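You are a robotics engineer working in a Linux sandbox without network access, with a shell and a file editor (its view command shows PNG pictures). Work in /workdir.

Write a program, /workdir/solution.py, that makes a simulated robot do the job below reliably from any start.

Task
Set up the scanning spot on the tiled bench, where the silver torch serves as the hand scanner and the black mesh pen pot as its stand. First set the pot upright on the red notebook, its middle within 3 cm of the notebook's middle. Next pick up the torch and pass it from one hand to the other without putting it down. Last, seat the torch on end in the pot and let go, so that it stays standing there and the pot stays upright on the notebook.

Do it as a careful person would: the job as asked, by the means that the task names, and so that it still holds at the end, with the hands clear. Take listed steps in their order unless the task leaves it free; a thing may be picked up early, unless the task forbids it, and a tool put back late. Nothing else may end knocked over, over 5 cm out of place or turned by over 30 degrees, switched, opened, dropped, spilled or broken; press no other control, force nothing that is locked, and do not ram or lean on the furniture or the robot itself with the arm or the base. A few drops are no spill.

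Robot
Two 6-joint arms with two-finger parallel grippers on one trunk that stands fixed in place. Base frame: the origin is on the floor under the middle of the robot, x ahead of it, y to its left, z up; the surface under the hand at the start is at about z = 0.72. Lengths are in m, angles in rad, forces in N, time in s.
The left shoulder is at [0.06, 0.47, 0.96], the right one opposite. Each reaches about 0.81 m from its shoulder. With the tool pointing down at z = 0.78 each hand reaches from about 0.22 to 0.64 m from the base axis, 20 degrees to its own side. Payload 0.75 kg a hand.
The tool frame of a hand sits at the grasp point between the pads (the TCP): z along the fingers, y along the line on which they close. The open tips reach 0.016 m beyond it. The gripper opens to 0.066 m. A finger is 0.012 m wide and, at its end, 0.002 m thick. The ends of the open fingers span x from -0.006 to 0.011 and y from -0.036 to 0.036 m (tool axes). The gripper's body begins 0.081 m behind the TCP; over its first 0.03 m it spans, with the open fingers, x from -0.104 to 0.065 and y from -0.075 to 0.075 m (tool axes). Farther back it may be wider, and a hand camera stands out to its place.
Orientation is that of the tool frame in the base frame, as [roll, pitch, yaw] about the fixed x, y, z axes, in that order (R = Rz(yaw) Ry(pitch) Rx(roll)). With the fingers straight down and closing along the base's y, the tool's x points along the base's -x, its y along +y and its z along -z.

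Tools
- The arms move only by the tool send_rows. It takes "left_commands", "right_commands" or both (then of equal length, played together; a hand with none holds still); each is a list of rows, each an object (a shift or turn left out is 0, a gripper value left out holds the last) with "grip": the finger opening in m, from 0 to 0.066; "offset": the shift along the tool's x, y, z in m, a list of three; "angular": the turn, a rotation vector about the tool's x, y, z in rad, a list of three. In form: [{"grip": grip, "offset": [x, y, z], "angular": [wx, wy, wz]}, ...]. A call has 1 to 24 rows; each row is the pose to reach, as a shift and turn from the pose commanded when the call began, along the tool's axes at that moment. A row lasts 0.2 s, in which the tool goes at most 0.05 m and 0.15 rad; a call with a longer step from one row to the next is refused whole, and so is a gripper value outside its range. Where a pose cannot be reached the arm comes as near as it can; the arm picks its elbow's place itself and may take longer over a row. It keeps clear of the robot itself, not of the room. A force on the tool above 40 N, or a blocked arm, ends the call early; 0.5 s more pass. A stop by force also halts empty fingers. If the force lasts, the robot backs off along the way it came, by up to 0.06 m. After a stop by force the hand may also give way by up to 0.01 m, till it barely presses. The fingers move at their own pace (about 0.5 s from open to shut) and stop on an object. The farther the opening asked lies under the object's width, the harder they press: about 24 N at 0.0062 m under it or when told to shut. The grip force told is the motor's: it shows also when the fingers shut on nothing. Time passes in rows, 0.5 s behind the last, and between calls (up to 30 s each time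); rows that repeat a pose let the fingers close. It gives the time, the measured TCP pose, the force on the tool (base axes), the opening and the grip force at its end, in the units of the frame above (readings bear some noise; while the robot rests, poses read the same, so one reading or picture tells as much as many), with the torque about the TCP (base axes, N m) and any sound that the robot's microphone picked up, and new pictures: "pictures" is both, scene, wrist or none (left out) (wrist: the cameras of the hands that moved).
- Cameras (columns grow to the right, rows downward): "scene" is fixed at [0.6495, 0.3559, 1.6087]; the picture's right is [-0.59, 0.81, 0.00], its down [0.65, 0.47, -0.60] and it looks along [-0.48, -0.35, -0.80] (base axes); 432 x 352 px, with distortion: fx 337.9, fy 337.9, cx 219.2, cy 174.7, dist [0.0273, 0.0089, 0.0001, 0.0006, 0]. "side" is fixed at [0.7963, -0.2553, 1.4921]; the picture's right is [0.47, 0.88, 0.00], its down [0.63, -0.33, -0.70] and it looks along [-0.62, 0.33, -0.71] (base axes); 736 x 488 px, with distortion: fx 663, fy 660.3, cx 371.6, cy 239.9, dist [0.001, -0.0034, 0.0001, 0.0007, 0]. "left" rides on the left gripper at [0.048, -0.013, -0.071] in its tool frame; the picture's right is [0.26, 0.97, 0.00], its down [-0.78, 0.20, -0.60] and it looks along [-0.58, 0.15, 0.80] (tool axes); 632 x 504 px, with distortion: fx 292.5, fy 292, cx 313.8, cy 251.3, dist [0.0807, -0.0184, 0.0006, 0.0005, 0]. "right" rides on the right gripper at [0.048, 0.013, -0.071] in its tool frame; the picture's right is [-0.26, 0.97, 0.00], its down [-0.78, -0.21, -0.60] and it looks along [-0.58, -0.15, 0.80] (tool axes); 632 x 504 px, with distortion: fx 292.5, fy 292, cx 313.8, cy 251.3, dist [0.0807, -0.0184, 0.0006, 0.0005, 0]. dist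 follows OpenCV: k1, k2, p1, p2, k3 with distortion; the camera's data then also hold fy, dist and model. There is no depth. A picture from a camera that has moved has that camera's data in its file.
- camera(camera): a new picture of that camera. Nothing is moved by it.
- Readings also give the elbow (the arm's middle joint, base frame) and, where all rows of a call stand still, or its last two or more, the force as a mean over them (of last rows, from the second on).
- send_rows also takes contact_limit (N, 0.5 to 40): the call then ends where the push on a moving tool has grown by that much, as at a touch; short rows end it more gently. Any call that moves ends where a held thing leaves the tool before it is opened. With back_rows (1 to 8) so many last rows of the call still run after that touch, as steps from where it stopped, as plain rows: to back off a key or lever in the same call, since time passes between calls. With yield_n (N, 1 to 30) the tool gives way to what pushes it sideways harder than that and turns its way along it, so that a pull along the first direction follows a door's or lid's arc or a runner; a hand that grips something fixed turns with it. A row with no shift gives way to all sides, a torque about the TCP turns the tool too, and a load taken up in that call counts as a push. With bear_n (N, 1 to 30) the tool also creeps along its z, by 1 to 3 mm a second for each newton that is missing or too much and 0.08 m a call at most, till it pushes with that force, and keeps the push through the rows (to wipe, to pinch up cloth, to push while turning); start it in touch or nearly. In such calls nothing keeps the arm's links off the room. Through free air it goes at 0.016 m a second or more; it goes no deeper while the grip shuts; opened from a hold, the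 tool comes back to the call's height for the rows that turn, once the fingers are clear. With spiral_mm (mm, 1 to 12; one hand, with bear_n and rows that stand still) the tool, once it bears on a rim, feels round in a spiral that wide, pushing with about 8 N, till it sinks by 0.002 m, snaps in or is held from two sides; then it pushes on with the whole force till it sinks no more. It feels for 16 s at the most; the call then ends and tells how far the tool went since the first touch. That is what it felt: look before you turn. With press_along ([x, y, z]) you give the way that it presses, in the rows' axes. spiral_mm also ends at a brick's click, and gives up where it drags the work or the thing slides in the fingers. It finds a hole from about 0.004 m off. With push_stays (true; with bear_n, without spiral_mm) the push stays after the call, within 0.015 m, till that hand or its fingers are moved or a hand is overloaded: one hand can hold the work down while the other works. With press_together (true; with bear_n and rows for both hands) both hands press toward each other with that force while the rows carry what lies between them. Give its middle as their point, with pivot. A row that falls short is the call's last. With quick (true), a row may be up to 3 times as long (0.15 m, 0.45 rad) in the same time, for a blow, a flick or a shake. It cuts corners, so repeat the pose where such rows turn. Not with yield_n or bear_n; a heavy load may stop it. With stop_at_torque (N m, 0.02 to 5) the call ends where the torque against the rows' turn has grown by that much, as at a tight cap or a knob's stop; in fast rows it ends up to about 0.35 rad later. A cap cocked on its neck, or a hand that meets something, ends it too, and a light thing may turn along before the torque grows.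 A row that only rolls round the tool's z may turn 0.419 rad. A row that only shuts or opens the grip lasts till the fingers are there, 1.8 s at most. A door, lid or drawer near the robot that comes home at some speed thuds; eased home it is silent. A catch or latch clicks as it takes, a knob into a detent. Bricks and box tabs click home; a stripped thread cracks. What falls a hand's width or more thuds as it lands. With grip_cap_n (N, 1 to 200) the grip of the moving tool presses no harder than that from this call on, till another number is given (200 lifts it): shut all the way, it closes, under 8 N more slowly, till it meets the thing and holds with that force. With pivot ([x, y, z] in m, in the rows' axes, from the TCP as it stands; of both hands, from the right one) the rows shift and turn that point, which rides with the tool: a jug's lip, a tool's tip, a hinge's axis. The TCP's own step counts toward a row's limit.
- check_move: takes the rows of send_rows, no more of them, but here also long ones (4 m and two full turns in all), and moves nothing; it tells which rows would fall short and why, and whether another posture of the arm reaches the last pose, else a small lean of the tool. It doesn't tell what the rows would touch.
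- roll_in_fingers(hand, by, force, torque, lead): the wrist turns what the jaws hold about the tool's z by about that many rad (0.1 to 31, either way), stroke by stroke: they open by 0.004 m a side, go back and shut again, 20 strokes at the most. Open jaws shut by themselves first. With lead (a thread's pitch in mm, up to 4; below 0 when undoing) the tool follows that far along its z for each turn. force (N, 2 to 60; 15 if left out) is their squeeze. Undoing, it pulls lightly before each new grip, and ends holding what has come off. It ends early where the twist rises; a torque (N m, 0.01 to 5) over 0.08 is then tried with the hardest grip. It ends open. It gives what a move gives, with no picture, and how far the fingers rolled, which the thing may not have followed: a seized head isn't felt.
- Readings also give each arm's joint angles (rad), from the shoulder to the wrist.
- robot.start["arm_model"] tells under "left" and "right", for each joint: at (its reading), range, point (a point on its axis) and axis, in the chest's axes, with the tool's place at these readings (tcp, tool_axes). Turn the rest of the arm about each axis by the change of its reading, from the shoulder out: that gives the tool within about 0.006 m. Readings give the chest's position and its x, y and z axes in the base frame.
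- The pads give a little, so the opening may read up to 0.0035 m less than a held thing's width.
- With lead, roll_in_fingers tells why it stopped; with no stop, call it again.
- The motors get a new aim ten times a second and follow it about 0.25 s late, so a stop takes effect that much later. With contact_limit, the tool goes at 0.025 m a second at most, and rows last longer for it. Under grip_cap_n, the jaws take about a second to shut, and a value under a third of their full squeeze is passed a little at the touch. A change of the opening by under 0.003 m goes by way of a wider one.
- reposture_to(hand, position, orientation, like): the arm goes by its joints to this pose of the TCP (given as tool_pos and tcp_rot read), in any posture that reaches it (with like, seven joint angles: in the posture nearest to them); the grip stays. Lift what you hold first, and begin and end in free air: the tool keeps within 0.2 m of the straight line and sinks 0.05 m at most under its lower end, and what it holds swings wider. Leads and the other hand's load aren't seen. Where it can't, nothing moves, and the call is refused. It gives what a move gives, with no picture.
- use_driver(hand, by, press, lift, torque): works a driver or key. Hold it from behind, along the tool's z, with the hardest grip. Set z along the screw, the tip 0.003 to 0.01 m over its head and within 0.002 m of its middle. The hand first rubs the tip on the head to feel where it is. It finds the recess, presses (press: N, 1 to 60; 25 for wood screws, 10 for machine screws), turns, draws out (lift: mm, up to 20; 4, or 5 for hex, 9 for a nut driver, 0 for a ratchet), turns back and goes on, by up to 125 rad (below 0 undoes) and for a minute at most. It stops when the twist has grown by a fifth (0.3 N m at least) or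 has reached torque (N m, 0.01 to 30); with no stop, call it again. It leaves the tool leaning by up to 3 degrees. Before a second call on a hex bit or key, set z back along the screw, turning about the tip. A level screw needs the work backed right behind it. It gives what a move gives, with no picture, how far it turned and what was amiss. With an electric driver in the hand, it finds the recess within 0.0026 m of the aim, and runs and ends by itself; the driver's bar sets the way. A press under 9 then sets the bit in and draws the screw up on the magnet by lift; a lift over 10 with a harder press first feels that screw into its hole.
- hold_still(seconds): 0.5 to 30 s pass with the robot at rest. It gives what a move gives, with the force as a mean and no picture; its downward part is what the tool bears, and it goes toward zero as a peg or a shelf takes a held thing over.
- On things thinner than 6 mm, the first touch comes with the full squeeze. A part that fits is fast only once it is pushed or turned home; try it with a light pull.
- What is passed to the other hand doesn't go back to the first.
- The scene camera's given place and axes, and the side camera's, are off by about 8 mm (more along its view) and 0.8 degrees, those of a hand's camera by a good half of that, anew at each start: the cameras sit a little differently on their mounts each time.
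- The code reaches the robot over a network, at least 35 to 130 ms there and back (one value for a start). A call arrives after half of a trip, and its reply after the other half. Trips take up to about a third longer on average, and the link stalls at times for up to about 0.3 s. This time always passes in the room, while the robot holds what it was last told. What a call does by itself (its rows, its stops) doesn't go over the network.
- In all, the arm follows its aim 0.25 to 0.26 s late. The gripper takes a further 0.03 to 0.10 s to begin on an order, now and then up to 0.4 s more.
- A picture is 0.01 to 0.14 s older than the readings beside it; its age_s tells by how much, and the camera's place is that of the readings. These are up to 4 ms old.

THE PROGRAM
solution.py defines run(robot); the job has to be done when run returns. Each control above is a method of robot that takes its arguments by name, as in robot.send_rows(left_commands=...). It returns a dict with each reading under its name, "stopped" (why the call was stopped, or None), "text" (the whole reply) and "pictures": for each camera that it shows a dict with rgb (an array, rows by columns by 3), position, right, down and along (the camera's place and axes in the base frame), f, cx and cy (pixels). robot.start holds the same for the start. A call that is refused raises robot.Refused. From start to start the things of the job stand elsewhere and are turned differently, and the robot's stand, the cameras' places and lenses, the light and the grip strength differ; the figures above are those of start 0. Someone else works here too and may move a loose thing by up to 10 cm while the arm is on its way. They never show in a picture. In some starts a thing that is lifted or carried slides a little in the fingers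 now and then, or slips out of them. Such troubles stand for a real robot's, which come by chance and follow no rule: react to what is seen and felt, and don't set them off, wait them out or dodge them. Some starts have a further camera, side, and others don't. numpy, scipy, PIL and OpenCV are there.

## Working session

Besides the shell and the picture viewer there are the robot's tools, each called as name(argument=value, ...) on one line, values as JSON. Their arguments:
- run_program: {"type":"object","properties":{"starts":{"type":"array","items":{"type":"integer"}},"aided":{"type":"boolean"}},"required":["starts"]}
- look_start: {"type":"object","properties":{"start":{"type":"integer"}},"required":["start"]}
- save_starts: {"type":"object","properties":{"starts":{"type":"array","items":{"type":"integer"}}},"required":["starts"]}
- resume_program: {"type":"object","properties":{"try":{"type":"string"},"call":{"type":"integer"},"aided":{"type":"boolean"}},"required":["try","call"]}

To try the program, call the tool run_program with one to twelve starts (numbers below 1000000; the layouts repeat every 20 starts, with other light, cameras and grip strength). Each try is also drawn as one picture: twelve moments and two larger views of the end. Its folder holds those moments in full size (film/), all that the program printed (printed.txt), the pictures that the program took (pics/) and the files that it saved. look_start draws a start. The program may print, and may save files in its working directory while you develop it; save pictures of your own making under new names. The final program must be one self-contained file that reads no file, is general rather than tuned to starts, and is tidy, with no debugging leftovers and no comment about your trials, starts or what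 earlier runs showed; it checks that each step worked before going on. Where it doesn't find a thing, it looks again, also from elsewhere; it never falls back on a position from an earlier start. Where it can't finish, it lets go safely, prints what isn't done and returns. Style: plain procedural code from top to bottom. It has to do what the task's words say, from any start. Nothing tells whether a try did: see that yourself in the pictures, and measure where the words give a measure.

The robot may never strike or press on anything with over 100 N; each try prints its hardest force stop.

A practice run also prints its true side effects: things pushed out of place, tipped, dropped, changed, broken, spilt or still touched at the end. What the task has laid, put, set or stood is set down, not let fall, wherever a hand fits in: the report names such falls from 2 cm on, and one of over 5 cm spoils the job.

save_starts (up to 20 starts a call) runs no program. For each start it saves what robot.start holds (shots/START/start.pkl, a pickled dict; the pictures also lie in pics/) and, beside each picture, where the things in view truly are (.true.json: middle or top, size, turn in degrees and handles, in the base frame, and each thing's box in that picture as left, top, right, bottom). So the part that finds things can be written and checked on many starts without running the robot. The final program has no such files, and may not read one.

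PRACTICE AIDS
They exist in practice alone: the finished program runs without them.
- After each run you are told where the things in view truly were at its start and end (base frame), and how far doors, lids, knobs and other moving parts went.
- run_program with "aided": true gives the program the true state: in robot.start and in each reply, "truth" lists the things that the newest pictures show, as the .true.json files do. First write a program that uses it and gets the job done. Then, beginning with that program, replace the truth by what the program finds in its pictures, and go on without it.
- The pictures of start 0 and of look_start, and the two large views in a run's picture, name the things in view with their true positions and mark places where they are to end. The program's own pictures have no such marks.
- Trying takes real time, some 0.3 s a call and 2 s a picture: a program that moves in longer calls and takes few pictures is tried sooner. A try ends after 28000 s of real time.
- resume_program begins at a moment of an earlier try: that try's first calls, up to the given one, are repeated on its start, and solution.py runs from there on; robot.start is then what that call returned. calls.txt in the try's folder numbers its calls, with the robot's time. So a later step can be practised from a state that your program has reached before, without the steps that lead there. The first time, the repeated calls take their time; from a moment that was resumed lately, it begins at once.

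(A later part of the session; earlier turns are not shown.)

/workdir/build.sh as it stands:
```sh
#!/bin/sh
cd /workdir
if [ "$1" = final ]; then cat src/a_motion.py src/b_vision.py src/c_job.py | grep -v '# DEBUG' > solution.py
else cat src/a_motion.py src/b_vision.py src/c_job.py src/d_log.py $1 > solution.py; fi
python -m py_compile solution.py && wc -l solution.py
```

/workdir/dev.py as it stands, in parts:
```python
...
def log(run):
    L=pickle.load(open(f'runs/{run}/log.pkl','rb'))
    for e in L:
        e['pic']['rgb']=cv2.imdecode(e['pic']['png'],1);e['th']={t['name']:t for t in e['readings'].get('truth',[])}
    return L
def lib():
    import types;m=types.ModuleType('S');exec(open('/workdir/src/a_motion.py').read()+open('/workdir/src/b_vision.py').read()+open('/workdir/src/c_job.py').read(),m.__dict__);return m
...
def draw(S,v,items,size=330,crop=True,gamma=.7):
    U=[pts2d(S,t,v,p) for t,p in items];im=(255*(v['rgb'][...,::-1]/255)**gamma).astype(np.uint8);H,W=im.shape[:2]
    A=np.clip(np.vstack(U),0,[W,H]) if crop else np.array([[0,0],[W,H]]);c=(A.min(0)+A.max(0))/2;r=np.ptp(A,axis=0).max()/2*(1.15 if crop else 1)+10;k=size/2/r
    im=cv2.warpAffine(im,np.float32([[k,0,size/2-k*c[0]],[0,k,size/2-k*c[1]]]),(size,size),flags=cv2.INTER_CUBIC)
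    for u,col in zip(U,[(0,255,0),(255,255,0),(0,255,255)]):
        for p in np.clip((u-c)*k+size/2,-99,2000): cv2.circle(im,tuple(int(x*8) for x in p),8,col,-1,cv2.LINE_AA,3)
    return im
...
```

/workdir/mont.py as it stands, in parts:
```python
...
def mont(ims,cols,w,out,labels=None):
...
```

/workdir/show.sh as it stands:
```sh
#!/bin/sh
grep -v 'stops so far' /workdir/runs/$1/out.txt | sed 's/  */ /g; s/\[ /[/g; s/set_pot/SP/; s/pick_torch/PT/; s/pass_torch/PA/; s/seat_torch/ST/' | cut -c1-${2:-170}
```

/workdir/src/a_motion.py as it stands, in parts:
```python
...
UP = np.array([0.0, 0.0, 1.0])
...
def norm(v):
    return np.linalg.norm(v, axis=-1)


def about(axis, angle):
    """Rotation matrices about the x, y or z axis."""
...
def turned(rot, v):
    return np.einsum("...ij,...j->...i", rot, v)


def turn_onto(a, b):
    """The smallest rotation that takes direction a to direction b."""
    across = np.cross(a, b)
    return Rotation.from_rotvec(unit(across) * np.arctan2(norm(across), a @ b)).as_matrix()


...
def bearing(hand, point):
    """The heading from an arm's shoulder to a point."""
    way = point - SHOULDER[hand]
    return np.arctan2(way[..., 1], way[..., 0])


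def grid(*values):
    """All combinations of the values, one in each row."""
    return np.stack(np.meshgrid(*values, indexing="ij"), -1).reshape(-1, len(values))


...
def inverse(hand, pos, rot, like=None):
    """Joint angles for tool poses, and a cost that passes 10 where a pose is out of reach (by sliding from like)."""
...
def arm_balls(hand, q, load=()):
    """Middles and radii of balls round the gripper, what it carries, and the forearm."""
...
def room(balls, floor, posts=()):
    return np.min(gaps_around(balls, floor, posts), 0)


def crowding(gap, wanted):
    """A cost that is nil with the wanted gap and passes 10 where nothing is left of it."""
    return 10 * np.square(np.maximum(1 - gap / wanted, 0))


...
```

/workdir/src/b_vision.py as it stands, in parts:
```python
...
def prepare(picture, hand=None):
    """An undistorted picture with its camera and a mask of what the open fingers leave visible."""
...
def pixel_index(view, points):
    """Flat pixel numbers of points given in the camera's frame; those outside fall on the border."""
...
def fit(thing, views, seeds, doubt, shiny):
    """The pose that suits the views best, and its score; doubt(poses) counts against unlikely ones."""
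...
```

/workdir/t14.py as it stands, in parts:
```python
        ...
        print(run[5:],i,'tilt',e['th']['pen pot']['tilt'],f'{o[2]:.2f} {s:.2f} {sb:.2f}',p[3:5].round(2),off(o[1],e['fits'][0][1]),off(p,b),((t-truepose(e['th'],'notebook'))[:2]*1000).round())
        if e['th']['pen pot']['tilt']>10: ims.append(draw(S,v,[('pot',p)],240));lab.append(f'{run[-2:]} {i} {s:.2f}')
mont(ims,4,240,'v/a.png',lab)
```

View /workdir/runs/021_start103/film.png

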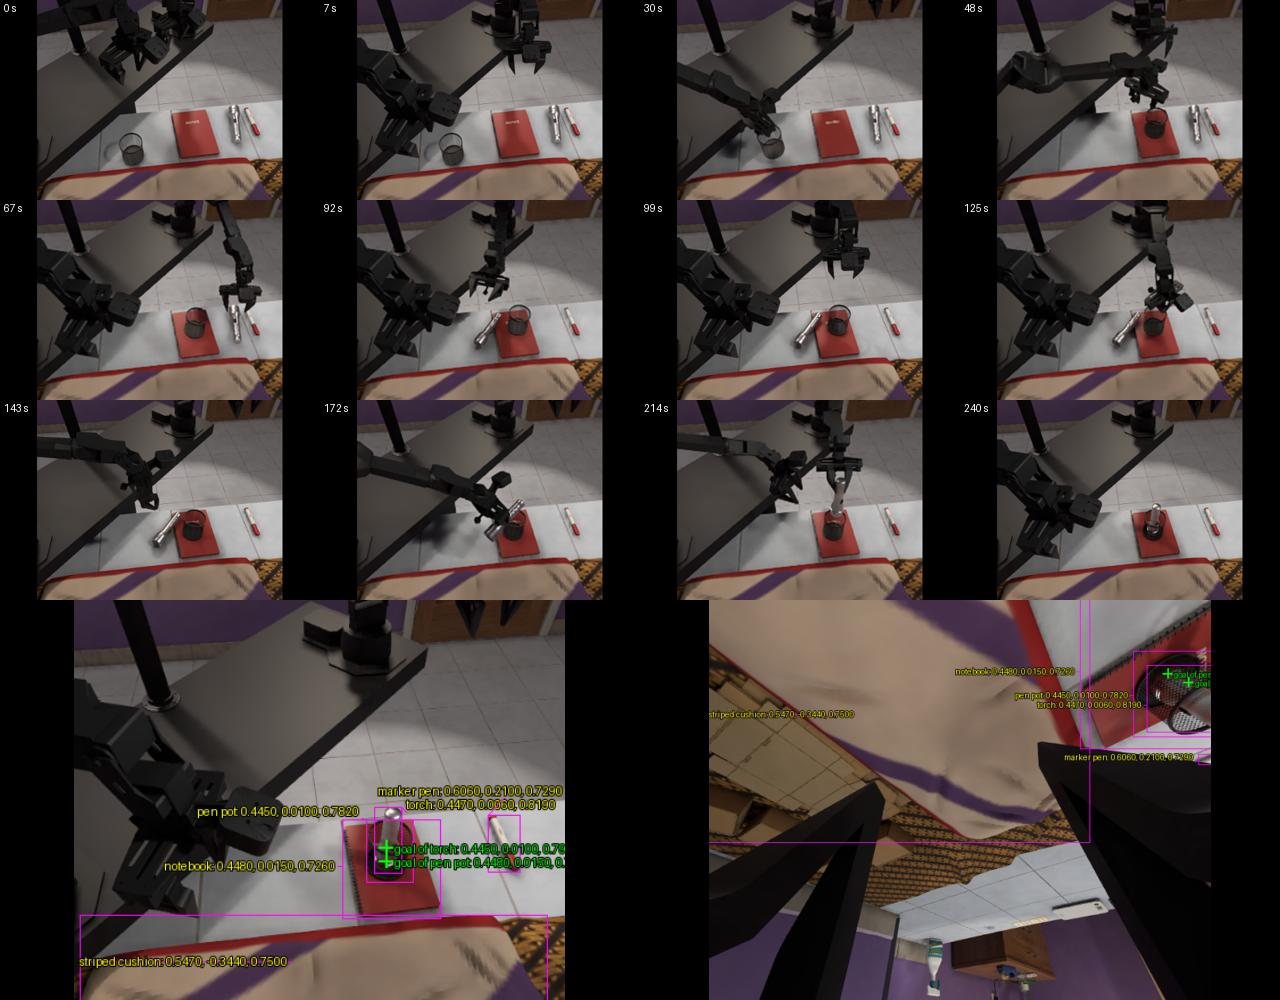

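```bash
cd /workdir; ls runs/021_start103 runs/021_start103/pics | head -80; sed -n 1,12p runs/021_start103/calls.txt | cut -c1-250; cat runs/021_start103/printed.txt
```

```text
runs/021_start103:
calls.txt
film
film.png
pics
printed.txt
solution.py

runs/021_start103/pics:
000_left.json
000_left.png
000_right.json
000_right.png
000_scene.json
000_scene.png
000_side.json
000_side.png
001_scene.json
001_scene.png
002_side.json
002_side.png
006_left.json
006_left.png
007_scene.json
007_scene.png
008_side.json
008_side.png
012_right.json
012_right.png
015_right.json
015_right.png
018_right.json
018_right.png
037_left.json
037_left.png
044_left.json
044_left.png
045_scene.json
045_scene.png
046_side.json
046_side.png
049_left.json
049_left.png
052_left.json
052_left.png
056_left.json
056_left.png
077_scene.json
077_scene.png
078_side.json
078_side.png
082_left.json
082_left.png
083_scene.json
083_scene.png
084_side.json
084_side.png
086_left.json
086_left.png
089_left.json
089_left.png
092_left.json
092_left.png
095_left.json
095_left.png
112_right.json
112_right.png
119_right.json
119_right.png
120_scene.json
120_scene.png
121_side.json
121_side.png
123_right.json
123_right.png
127_right.json
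127_right.png
129_right.json
129_right.png
148_left.json
1 0.8 s camera
2 1.8 s camera
3 4.3 s reposture_to
4 6.2 s reposture_to
5 6.3 s camera
6 6.6 s camera
7 7.9 s camera
8 11.4 s reposture_to
9 13.1 s reposture_to
10 13.2 s camera
11 15.5 s reposture_to
12 16.6 s send_rows
Trying again: the torch has slipped from the fingers.
Done.
```

```bash
cd /workdir && sed -n 56,78p runs/021_start103/calls.txt | tr '\n' ';'; ls runs/021_start103/film; ./build.sh
```

```text
56 86.8 s reposture_to;57 87.8 s reposture_to;58 89.3 s reposture_to;59 90.9 s send_rows;60 92.5 s send_rows;61 92.7 s camera;62 93.3 s camera;63 96.6 s reposture_to;64 98.8 s reposture_to;65 98.8 s camera;66 99.1 s camera;67 100.1 s camera;68 102.4 s reposture_to;69 102.5 s camera;70 104.8 s reposture_to;71 104.9 s camera;72 108.1 s reposture_to;73 109.2 s send_rows;74 109.3 s camera;75 111.8 s send_rows;76 111.8 s camera;77 114.5 s send_rows;78 115.4 s send_rows;00_0s.png
01_7s.png
02_30s.png
03_48s.png
04_67s.png
05_92s.png
06_99s.png
07_125s.png
08_143s.png
09_172s.png
10_214s.png
11_240s.png
1025 solution.py
```

run_program(starts=[103,107], aided=true)

```text
start 103: the program ran to its end; ended at 148 s after 97 calls; force stops 0; side effects: none; picture: runs/022_start103/film.png
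truly, at the start (base frame, m): pen pot middle [0.323, -0.211, 0.769], turned 63.0 degrees; notebook middle [0.447, 0.014, 0.726], turned 46.0 degrees; torch middle [0.562, 0.148, 0.742], turned 123.0 degrees; low wooden cupboard middle [0.202, -1.208, 0.95], turned -135.0 degrees
truly, at the end (base frame, m): pen pot middle [0.446, 0.021, 0.782], turned 79.0 degrees; notebook middle [0.447, 0.014, 0.726], turned 46.0 degrees; torch middle [0.441, 0.027, 0.819], turned -95.0 degrees; low wooden cupboard middle [0.202, -1.208, 0.95], turned -135.0 degrees; striped cushion middle [0.547, -0.344, 0.75]; marker pen middle [0.606, 0.21, 0.729], turned -45.0 degrees
truly, parts that move: first side wall of the open box turns from 90 (shut) to 0 (open) degrees: 90 at the start, 90 to 90 on the way, 90 at the end; rim fold of the open box turns from 90 (shut) to 0 (open) degrees: 90 at the start, 90 to 90 on the way, 90 at the end; first lid wing of the open box turns from 90 (shut) to 0 (open) degrees: 6 at the start, 6 to 6 on the way, 6 at the end; first front ear of the open box turns from 90 (shut) to 0 (open) degrees: 90 at the start, 90 to 90 on the way, 90 at the end; first back ear of the open box turns from 90 (shut) to 0 (open) degrees: 90 at the start, 90 to 90 on the way, 90 at the end; lid of the open box turns from 90 (shut) to -10 (open) degrees: -8 at the start, -8 to -8 on the way, -8 at the end; locking flap of the open box turns from 90 (shut) to 0 (open) degrees: 90 at the start, 90 to 90 on the way, 90 at the end; front wall of the open box turns from 90 (shut) to 0 (open) degrees: 90 at the start, 90 to 90 on the way, 90 at the end
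Done.

start 107: the program ran to its end; ended at 687 s after 455 calls; force stops 0; side effects: pen pot tipped; pen pot was dropped, not set down; pen pot was let fall 5 cm into its place; picture: runs/022_start107/film.png
truly, at the start (base frame, m): pen pot middle [0.424, -0.123, 0.769], turned -58.0 degrees; notebook middle [0.47, 0.059, 0.726], turned -99.0 degrees; torch middle [0.441, 0.236, 0.742], turned 33.0 degrees; low wooden cupboard middle [1.197, -0.912, 0.95], turned -90.0 degrees; marker pen middle [0.48, 0.386, 0.729], turned 0.0 degrees
truly, at the end (base frame, m): pen pot middle [0.545, -0.191, 0.76], turned 40.0 degrees; notebook middle [0.47, 0.059, 0.726], turned -99.0 degrees; torch middle [0.441, 0.236, 0.742], turned 33.0 degrees; low wooden cupboard middle [1.197, -0.912, 0.95], turned -90.0 degrees; marker pen middle [0.48, 0.386, 0.729], turned 0.0 degrees
truly, parts that move: first lid wing of the open box turns from 90 (shut) to 0 (open) degrees: 6 at the start, 6 to 6 on the way, 6 at the end; first front ear of the open box turns from 90 (shut) to 0 (open) degrees: 90 at the start, 90 to 90 on the way, 90 at the end; rim fold of the open box turns from 90 (shut) to 0 (open) degrees: 90 at the start, 90 to 90 on the way, 90 at the end; first side wall of the open box turns from 90 (shut) to 0 (open) degrees: 90 at the start, 90 to 90 on the way, 90 at the end; tuck flap of the open box turns from 90 (shut) to 0 (open) degrees: 4 at the start, 4 to 4 on the way, 4 at the end; front wall of the open box turns from 90 (shut) to 0 (open) degrees: 90 at the start, 90 to 90 on the way, 90 at the end; lid of the open box turns from 90 (shut) to -10 (open) degrees: -8 at the start, -8 to -8 on the way, -8 at the end; first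 back ear of the open box turns from 90 (shut) to 0 (open) degrees: 90 at the start, 90 to 90 on the way, 90 at the end
  31.4 STOP stopped in row 9 (right hand): the held thing left the tool; the commanded pose is now the measured one
Trying again: the pot has slipped from the fingers.
Trying again: the pot is not to be seen.
Trying again: the pot is not to be seen.
Trying again: the pot is not to be seen.
Trying again: the pot is not to be seen.
Trying again: the pot is not to be seen.
Trying again: the pot is not to be seen.
Trying again: the pot is not to be seen.
Trying again: the pot is not to be seen.
Trying again: the pot is not to be seen.
Trying again: the pot is not to be seen.
Trying again: the pot is not to be seen.
Trying again: the pot is not to be seen.
Trying again: the pot is not to be seen.
Not done: setting the pot on the notebook; passing the torch to the other hand; seating the torch in the pot.
```

```bash
cd /workdir && ./show.sh 022_start107 180 | sed -n 10,42p
```

```text
 9.8 SP>find>park>travel repo l [408 341 1094] g66.0 F[14 -6 7] p[424 -123 769]t0 t[441 236 742]t0 
 11.4 SP>find>look_at>travel repo r [379 -195 1029] g66.3 F[-12 -11 -6] p[424 -123 769]t0 t[441 236 742]t0 
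 FIT #5 right SP>find>look_at pot 0.68 [413 -130 772] [0.04 -0.03 1. ] err [-11 -7 3]
 PLAN plan_pinch [6.497, 'left', [-1.0, 0.785, -0.349]]
 PLAN plan_pinch [3.077, 'right', [-1.0, 0.524, -0.524]]
 14.1 SP>carry_pot>line_up>travel repo r [392 -175 922] g66.3 F[2 3 7] p[424 -123 769]t0 t[441 236 742]t0 
 15.3 SP>carry_pot>line_up>settle rows r [389 -174 886] g66.3 F[3 3 8] p[424 -123 769]t0 t[441 236 742]t0 
 FIT #6 right SP>carry_pot>line_up pot 0.42 [427 -134 767] [0. -0.02 1. ] err [3 -11 -2]
 FIT #6 right SP>carry_pot>line_up pot 0.42 [426 -135 768] [0. -0.03 1. ] err [2 -12 -1]
 17.7 SP>carry_pot>line_up>settle rows r [406 -181 855] g66.3 F[-11 -10 5] p[424 -123 769]t0 t[441 236 742]t0 
 18.7 SP>carry_pot>line_up>settle rows r [412 -178 859] g66.3 F[-11 -9 2] p[424 -123 769]t0 t[441 236 742]t0 
 FIT #7 right SP>carry_pot>line_up pot 0.35 [430 -133 766] [0. -0.02 1. ] err [6 -10 -3]
 FIT #7 right SP>carry_pot>line_up pot 0.34 [430 -133 766] [-0. -0.03 1. ] err [6 -10 -3]
 21.5 SP>carry_pot>settle rows r [446 -168 854] g66.3 F[-12 -11 2] p[424 -123 769]t0 t[441 236 742]t0 
 23.3 SP>carry_pot rows r [451 -167 812] g66.3 F[0 1 6] p[424 -123 769]t0 t[441 236 742]t0 
 24.3 SP>carry_pot>settle rows r [448 -169 805] g66.3 F[3 3 6] p[424 -123 769]t0 t[441 236 742]t0 
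 25.9 SP>carry_pot>grip rows r [448 -168 803] g5.9 F[4 4 7] p[427 -125 769]t0 t[441 236 742]t0 
 27.6 SP>carry_pot>settle rows r [438 -175 824] g5.8 F[0 0 -11] p[419 -135 789]t2 t[441 236 742]t0 
 29.0 SP>carry_pot>settle rows r [446 -170 847] g5.8 F[-1 -1 -11] p[427 -128 813]t2 t[441 236 742]t0 
 31.4 SP>carry_pot>settle rows r [471 -37 858] g0.2 F[15 20 -5] p[545 -191 760]t90 t[441 236 742]t0 STOP stopped in row 9 (right hand): the held thing left the tool; the commanded 
Trying again: the pot has slipped from the fingers.
 33.1 withdraw rows r [437 -50 936] g0.2 F[14 18 -2] p[545 -191 760]t90 t[441 236 742]t0 
 34.7 withdraw rows r [436 -51 935] g66.0 F[12 18 -1] p[545 -191 760]t90 t[441 236 742]t0 
 FIT #8 scene SP>find notebook 0.85 [473 50 751] [0.99 -0.16 -0.05] err [3 -9 25]
 FIT #9 side SP>find notebook 0.86 [483 59 744] [-0.99 0.15 0.02] err [13 0 18]
 38.2 SP>find>park>travel repo r [409 -343 1094] g66.0 F[16 6 7] p[545 -191 760]t90 t[441 236 742]t0 
 40.0 SP>find>look_at>travel repo l [430 131 984] g66.0 F[-15 13 -6] p[545 -191 760]t90 t[441 236 742]t0 
 FIT #10 left SP>find>look_at notebook 0.85 [454 67 730] [-0.98 0.19 0.02] err [-16 8 4]
 FIT #11 scene SP>find pot 0.24 [-13 323 779] [-0. -0.05 1. ] err [-558 514 19]
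 FIT #12 side SP>find pot 0.20 [110 -463 774] [-0.03 -0.03 1. ] err [-435 -272 14]
 45.3 SP>find>look_at>travel repo l [41 393 1033] g66.0 F[2 -6 8] p[545 -191 760]t90 t[441 236 742]t0 
 FIT #13 left SP>find>look_at pot 0.19 [95 418 775] [0. -0.01 1. ] err [-450 609 15]
 48.4 SP>find>park>travel repo l [399 345 1098] g66.0 F[-14 5 -8] p[545 -191 760]t90 t[441 236 742]t0 
```

View /workdir/runs/022_start107/film.png

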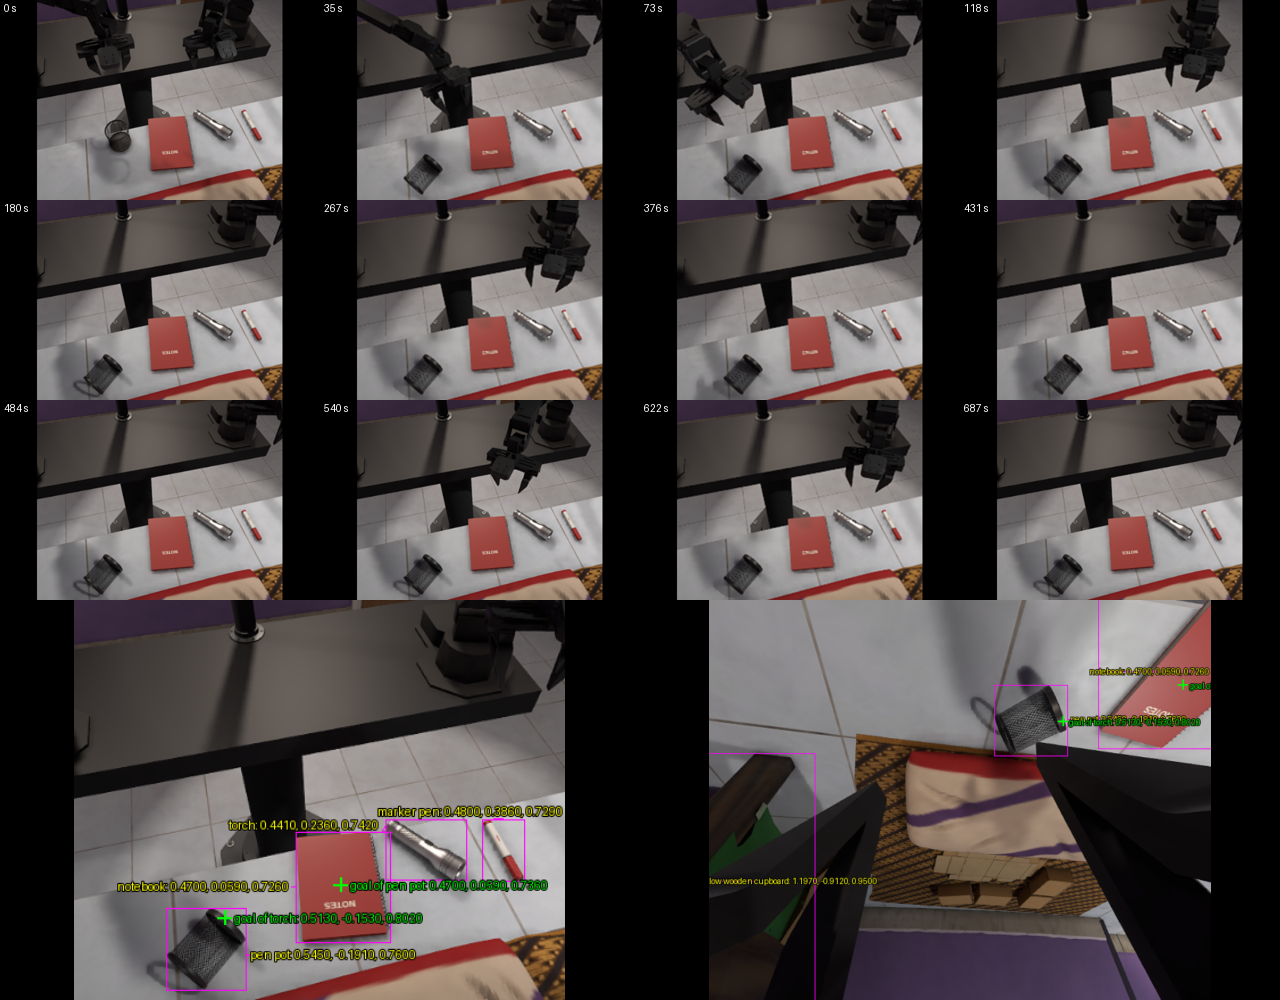

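```bash
cd /workdir && cat > t22.py <<'E'
import glob,re,numpy as np
rows=[]
for f in sorted(glob.glob('runs/*/out.txt')):
    L=[re.sub(r'\[ +','[',l) for l in open(f)];pl=[]
    for i,l in enumerate(L):
        if 'PLAN plan_pinch' in l: pl.append(eval(l.split('plan_pinch')[1]))
        if re.search(r'(carry_pot|set_pot)>grip',l):
            g=float(re.search(r' g([\d.-]+)',l)[1])
            if 1<g<15 and 'p[' in l:
                c=min(pl[-2:]);tcp=np.array(re.search(r'[lr] \[([^\]]*)\]',l)[1].split(),int);p=np.array(re.search(r'p\[([^\]]*)\]',l)[1].split(),int)
                car=[]
                for m in L[i+1:]:
                    if 'touch_down' in m or 'Trying' in m: break
                    if 'p[' in m: car.append((float(re.search(r' g([\d.-]+)',m)[1]),int(re.search(r'p\[([^\]]*)\]',m)[1].split()[2]),int(re.search(r'p\[[^\]]*\]t(\d+)',m)[1]),int(re.search(r'[lr] \[([^\]]*)\]',m)[1].split()[2])))
                car=np.array(car);rows.append((round(np.degrees(c[2][1])),g,f[5:-8],c[1][0],int(c[2][0]),'dz',int(tcp[2]-p[2]),'gend',car[-1,0],'top',int(car[:,1].max()-769),'tilt',int(car[:,2].max()),'slid',int((car[-1,3]-car[-1,1])-(tcp[2]-p[2]))))
for r in sorted(rows): print(*r)
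E
python t22.py
```

```text
Traceback (most recent call last):
  File "/workdir/t22.py", line 6, in <module>
    if 'PLAN plan_pinch' in l: pl.append(eval(l.split('plan_pinch')[1]))
                                         ~~~~^^^^^^^^^^^^^^^^^^^^^^^^^^
  File "<string>", line 1, in <module>
NameError: name 'array' is not defined. Did you forget to import 'array'?
```

```bash
cd /workdir && sed -i "s#'runs/\*/out.txt'#'runs/0[12]*/out.txt'#" t22.py && python t22.py
```

```text
0 2.2 011_start38 r -1 dz 39 gend 2.2 top 44 tilt 6 slid 5
0 2.2 019_start84 l -1 dz 38 gend 1.9 top 43 tilt 5 slid 3
0 2.4 017_start78 r -1 dz 36 gend 2.3 top 49 tilt 5 slid 5
0 2.5 012_start58 r -1 dz 37 gend 2.2 top 50 tilt 6 slid 5
0 2.6 011_start39 r 1 dz 32 gend 2.6 top 64 tilt 6 slid 0
0 2.7 012_start49 l 1 dz 29 gend 2.9 top 52 tilt 4 slid 3
0 2.7 015_start61 l 1 dz 38 gend 2.3 top 58 tilt 3 slid 0
0 2.7 015_start64 l -1 dz 33 gend 2.2 top 40 tilt 6 slid 11
0 2.7 018_start78 r -1 dz 35 gend 2.4 top 51 tilt 5 slid 4
0 2.7 020_start89 l -1 dz 33 gend 2.6 top 48 tilt 3 slid 2
0 3.0 018_start79 r -1 dz 34 gend 3.0 top 59 tilt 4 slid 0
0 3.4 016_start69 l 1 dz 32 gend 3.7 top 51 tilt 3 slid 2
0 3.7 011_start46 l 1 dz 39 gend 3.7 top 58 tilt 3 slid 1
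0 4.1 015_start61 r -1 dz 30 gend 4.1 top 59 tilt 2 slid 2
5 2.4 010_start30 r 1 dz 32 gend 2.5 top 54 tilt 6 slid 8
5 2.4 019_start81 r 1 dz 33 gend 2.4 top 60 tilt 3 slid 2
5 2.5 016_start70 r 1 dz 34 gend 2.5 top 62 tilt 6 slid 0
5 2.5 019_start85 r 1 dz 38 gend 2.5 top 55 tilt 4 slid 1
5 2.9 020_start91 r -1 dz 34 gend 2.9 top 57 tilt 2 slid 3
5 3.8 010_start31 r 1 dz 32 gend 3.8 top 59 tilt 3 slid 2
5 3.9 016_start71 r 1 dz 33 gend 3.7 top 58 tilt 3 slid 1
10 2.4 015_start65 r 1 dz 35 gend 2.4 top 63 tilt 3 slid 1
10 2.7 022_start103 r 1 dz 29 gend 2.7 top 61 tilt 6 slid 0
10 2.8 018_start73 r 1 dz 32 gend 2.8 top 66 tilt 5 slid 1
10 3.2 010_start33 r 1 dz 33 gend 3.2 top 65 tilt 4 slid 0
10 3.4 019_start83 r -1 dz 32 gend 2.5 top 61 tilt 8 slid 1
10 3.8 017_start73 r -1 dz 34 gend 3.8 top 65 tilt 3 slid 1
15 2.6 012_start66 l 1 dz 30 gend 2.6 top 55 tilt 4 slid 1
15 3.8 019_start86 l 1 dz 24 gend 3.0 top 68 tilt 11 slid 6
15 4.2 015_start63 r 1 dz 31 gend 4.1 top 63 tilt 4 slid 0
20 2.6 017_start75 r -1 dz 33 gend 2.6 top 61 tilt 5 slid -1
20 2.6 018_start80 r -1 dz 37 gend 2.6 top 56 tilt 2 slid -1
20 3.2 012_start55 r 1 dz 30 gend 3.2 top 65 tilt 5 slid -1
20 5.2 011_start55 r 1 dz 31 gend 4.6 top 66 tilt 4 slid -4
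25 2.9 015_start62 r 1 dz 32 gend 2.8 top 65 tilt 9 slid 4
25 4.0 015_start60 r -1 dz 33 gend 3.4 top 54 tilt 5 slid 7
25 5.0 019_start82 r -1 dz 35 gend 4.5 top 56 tilt 7 slid 5
30 3.8 010_start36 r 1 dz 33 gend 3.2 top 60 tilt 9 slid 2
30 5.7 016_start68 r 1 dz 31 gend 3.1 top 74 tilt 12 slid -5
30 5.9 022_start107 r -1 dz 34 gend 0.2 top 44 tilt 90 slid 64
30 6.5 016_start67 r -1 dz 32 gend 6.3 top 70 tilt 4 slid 1
30 6.5 017_start76 r -1 dz 34 gend 6.4 top 60 tilt 3 slid 1
30 6.6 020_start87 r -1 dz 31 gend 3.3 top 64 tilt 8 slid 11
35 5.5 017_start77 r -1 dz 32 gend 5.0 top 68 tilt 8 slid -4
35 6.3 011_start57 r -1 dz 33 gend 2.6 top 61 tilt 20 slid 3
35 6.6 016_start72 l 1 dz 33 gend 6.5 top 55 tilt 5 slid -1
35 6.8 012_start57 r 1 dz 34 gend 6.7 top 66 tilt 4 slid -3
40 6.1 018_start74 r -1 dz 36 gend 5.8 top 60 tilt 6 slid 6
40 6.7 010_start37 r 1 dz 40 gend 2.5 top 63 tilt 19 slid -3
40 7.4 012_start54 r 1 dz 32 gend 6.8 top 64 tilt 2 slid 5
40 7.5 010_start34 r 1 dz 30 gend 7.9 top 67 tilt 2 slid 6
40 7.6 017_start74 r 1 dz 32 gend 6.4 top 62 tilt 2 slid 5
40 7.7 011_start34 r 1 dz 30 gend 3.3 top 68 tilt 11 slid 5
40 7.7 018_start54 r 1 dz 29 gend 5.8 top 63 tilt 5 slid 6
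```

```bash
cd /workdir && cat > t23.py <<'E'
from dev import *
import sys,time
S=lib()
def fit_lying(view,around,radius):
    step,headings=0.007,36
    steps=np.arange(-radius,radius,step);spots=around+S.grid(steps,steps,[0])
    shown=view["visible"].ravel()[S.pixel_index(view,(spots-view["place"])@view["axes"].T)]
    spots=spots[(S.norm(spots-around)<np.where(shown,radius,0.03))]
    axes=S.about("z",np.arange(headings)*2*np.pi/headings)[...,0]
    seeds=np.c_[np.repeat(spots,headings,0),np.tile(axes,(len(spots),1))]
    return S.fit('pot',[view],seeds,lambda p:np.square((p[:,2]-around[2])/0.012)+np.square(p[:,5]/0.06),False)
L=log('022_start107');ims=[];lab=[]
for i in [11,12]+list(range(13,23)):
    e=L[i];v=S.prepare(e['pic'],e['cam'] if e['cam'] in S.SIDE else None);t=time.time()
    p,s=fit_lying(v,np.array([.45,.02,.766]),.6) if e['cam'] not in S.SIDE else fit_lying(v,np.array([.5,-.15,.766]),.22)
    print(i,e['cam'],round(s,2),p.round(3),'upright',[round(f[2],2) for f in e['fits']],round(time.time()-t,1))
    ims.append(draw(S,v,[('pot',p)],300));lab.append(f'{i} {s:.2f}')
mont(ims,4,300,'v/a.png',lab)
E
python t23.py
```

```text
11 scene 0.47 [ 0.541 -0.195  0.765 -0.644  0.765 -0.021] upright [np.float64(0.24)] 3.4
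12 side 0.71 [ 0.551 -0.195  0.76   0.611 -0.791 -0.029] upright [np.float64(0.2)] 4.3
13 left 0.25 [ 0.474 -0.122  0.766 -0.789  0.614  0.005] upright [np.float64(0.19)] 0.7
14 right 0.44 [ 0.566 -0.192  0.763  0.627 -0.778 -0.047] upright [np.float64(0.21)] 0.8
15 left 0.2 [ 0.525 -0.139  0.766  0.5    0.866  0.   ] upright [np.float64(0.2)] 0.7
16 left 0.39 [ 0.5   -0.169  0.753  0.632 -0.769 -0.095] upright [np.float64(0.18)] 0.9
17 right 0.56 [ 0.529 -0.206  0.755  0.617 -0.781 -0.097] upright [np.float64(0.22)] 1.1
18 left 0.2 [ 0.476 -0.167  0.766  1.     0.     0.   ] upright [np.float64(0.23)] 0.7
19 left 0.31 [ 0.511 -0.177  0.759  0.64  -0.768  0.031] upright [np.float64(0.19)] 0.9
20 right 0.49 [ 0.531 -0.192  0.763  0.612 -0.786 -0.088] upright [np.float64(0.21)] 1.2
21 right 0.35 [ 0.534 -0.201  0.765  0.613 -0.789 -0.025] upright [np.float64(0.19)] 1.0
22 right 0.41 [ 0.545 -0.188  0.767  0.575 -0.818 -0.014] upright [np.float64(0.26)] 0.9
```

View /workdir/v/a.png

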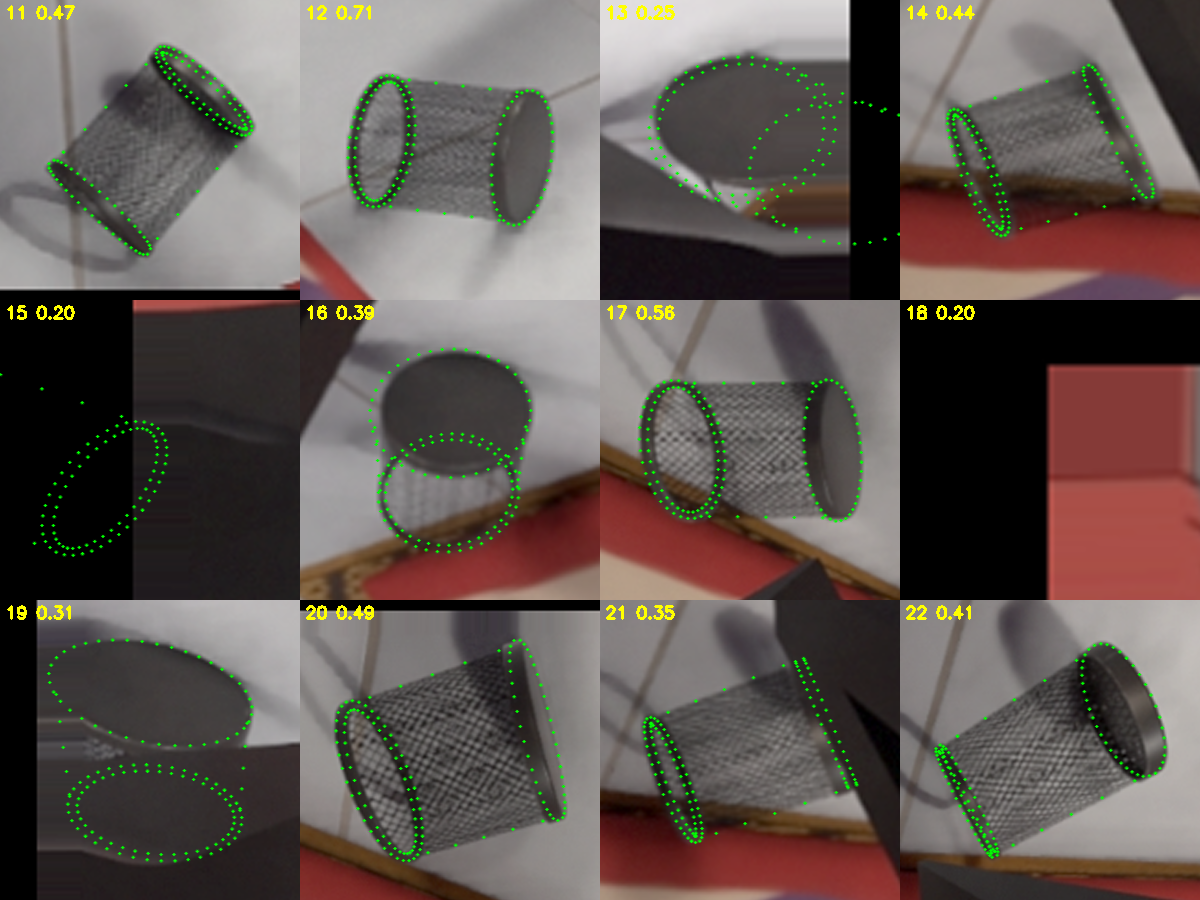

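```bash
cd /workdir && cat > t24.py <<'E'
from dev import *
S=lib();about,UP,grid,turned=S.about,S.UP,S.grid,S.turned
def pinch(hand,pot,side,lean,yaw):
    rot=S.turn_onto(UP,pot[3:])@about("z",S.bearing(hand,pot[:3])+yaw)@about("y",np.pi-lean)
    rim=pot[:3]+(S.POT_HEIGHT/2-0.003)*pot[3:]+(S.POT_RADIUS-0.002)*side[...,None]*rot[...,1]
    return rim-turned(rot,np.array([0.003,0,-0.012])),rot
rng=np.random.default_rng(0)
for mx in (45,55,65):
    C=[]
    for n in range(150):
        a=rng.uniform(0,2*np.pi);pot=np.r_[rng.uniform(.3,.52),rng.uniform(-.3,.1),.76,np.cos(a),np.sin(a),0]
        if n==0: pot=np.r_[.545,-.191,.76,.62,-.78,0]
        ch=grid([1,-1],np.radians(np.arange(-mx,mx+1,5)),np.radians(np.arange(-180,180,10)));best=[]
        for h in S.SIDE:
            q,c=S.inverse(h,*pinch(h,pot,*ch.T));c=c+S.crowding(S.room(S.arm_balls(h,q),S.BENCH_Z),.025);best.append(c.min())
        C.append(min(best))
    C=np.array(C);print(mx,C[0].round(1),[(C<k).mean().round(2) for k in(3,10,20,40)])
E
python t24.py
```

```text
45 4.1 [np.float64(0.69), np.float64(0.8), np.float64(0.83), np.float64(0.88)]
55 0.7 [np.float64(0.86), np.float64(0.9), np.float64(0.93), np.float64(0.94)]
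65 0.1 [np.float64(0.89), np.float64(0.95), np.float64(0.97), np.float64(0.98)]
```

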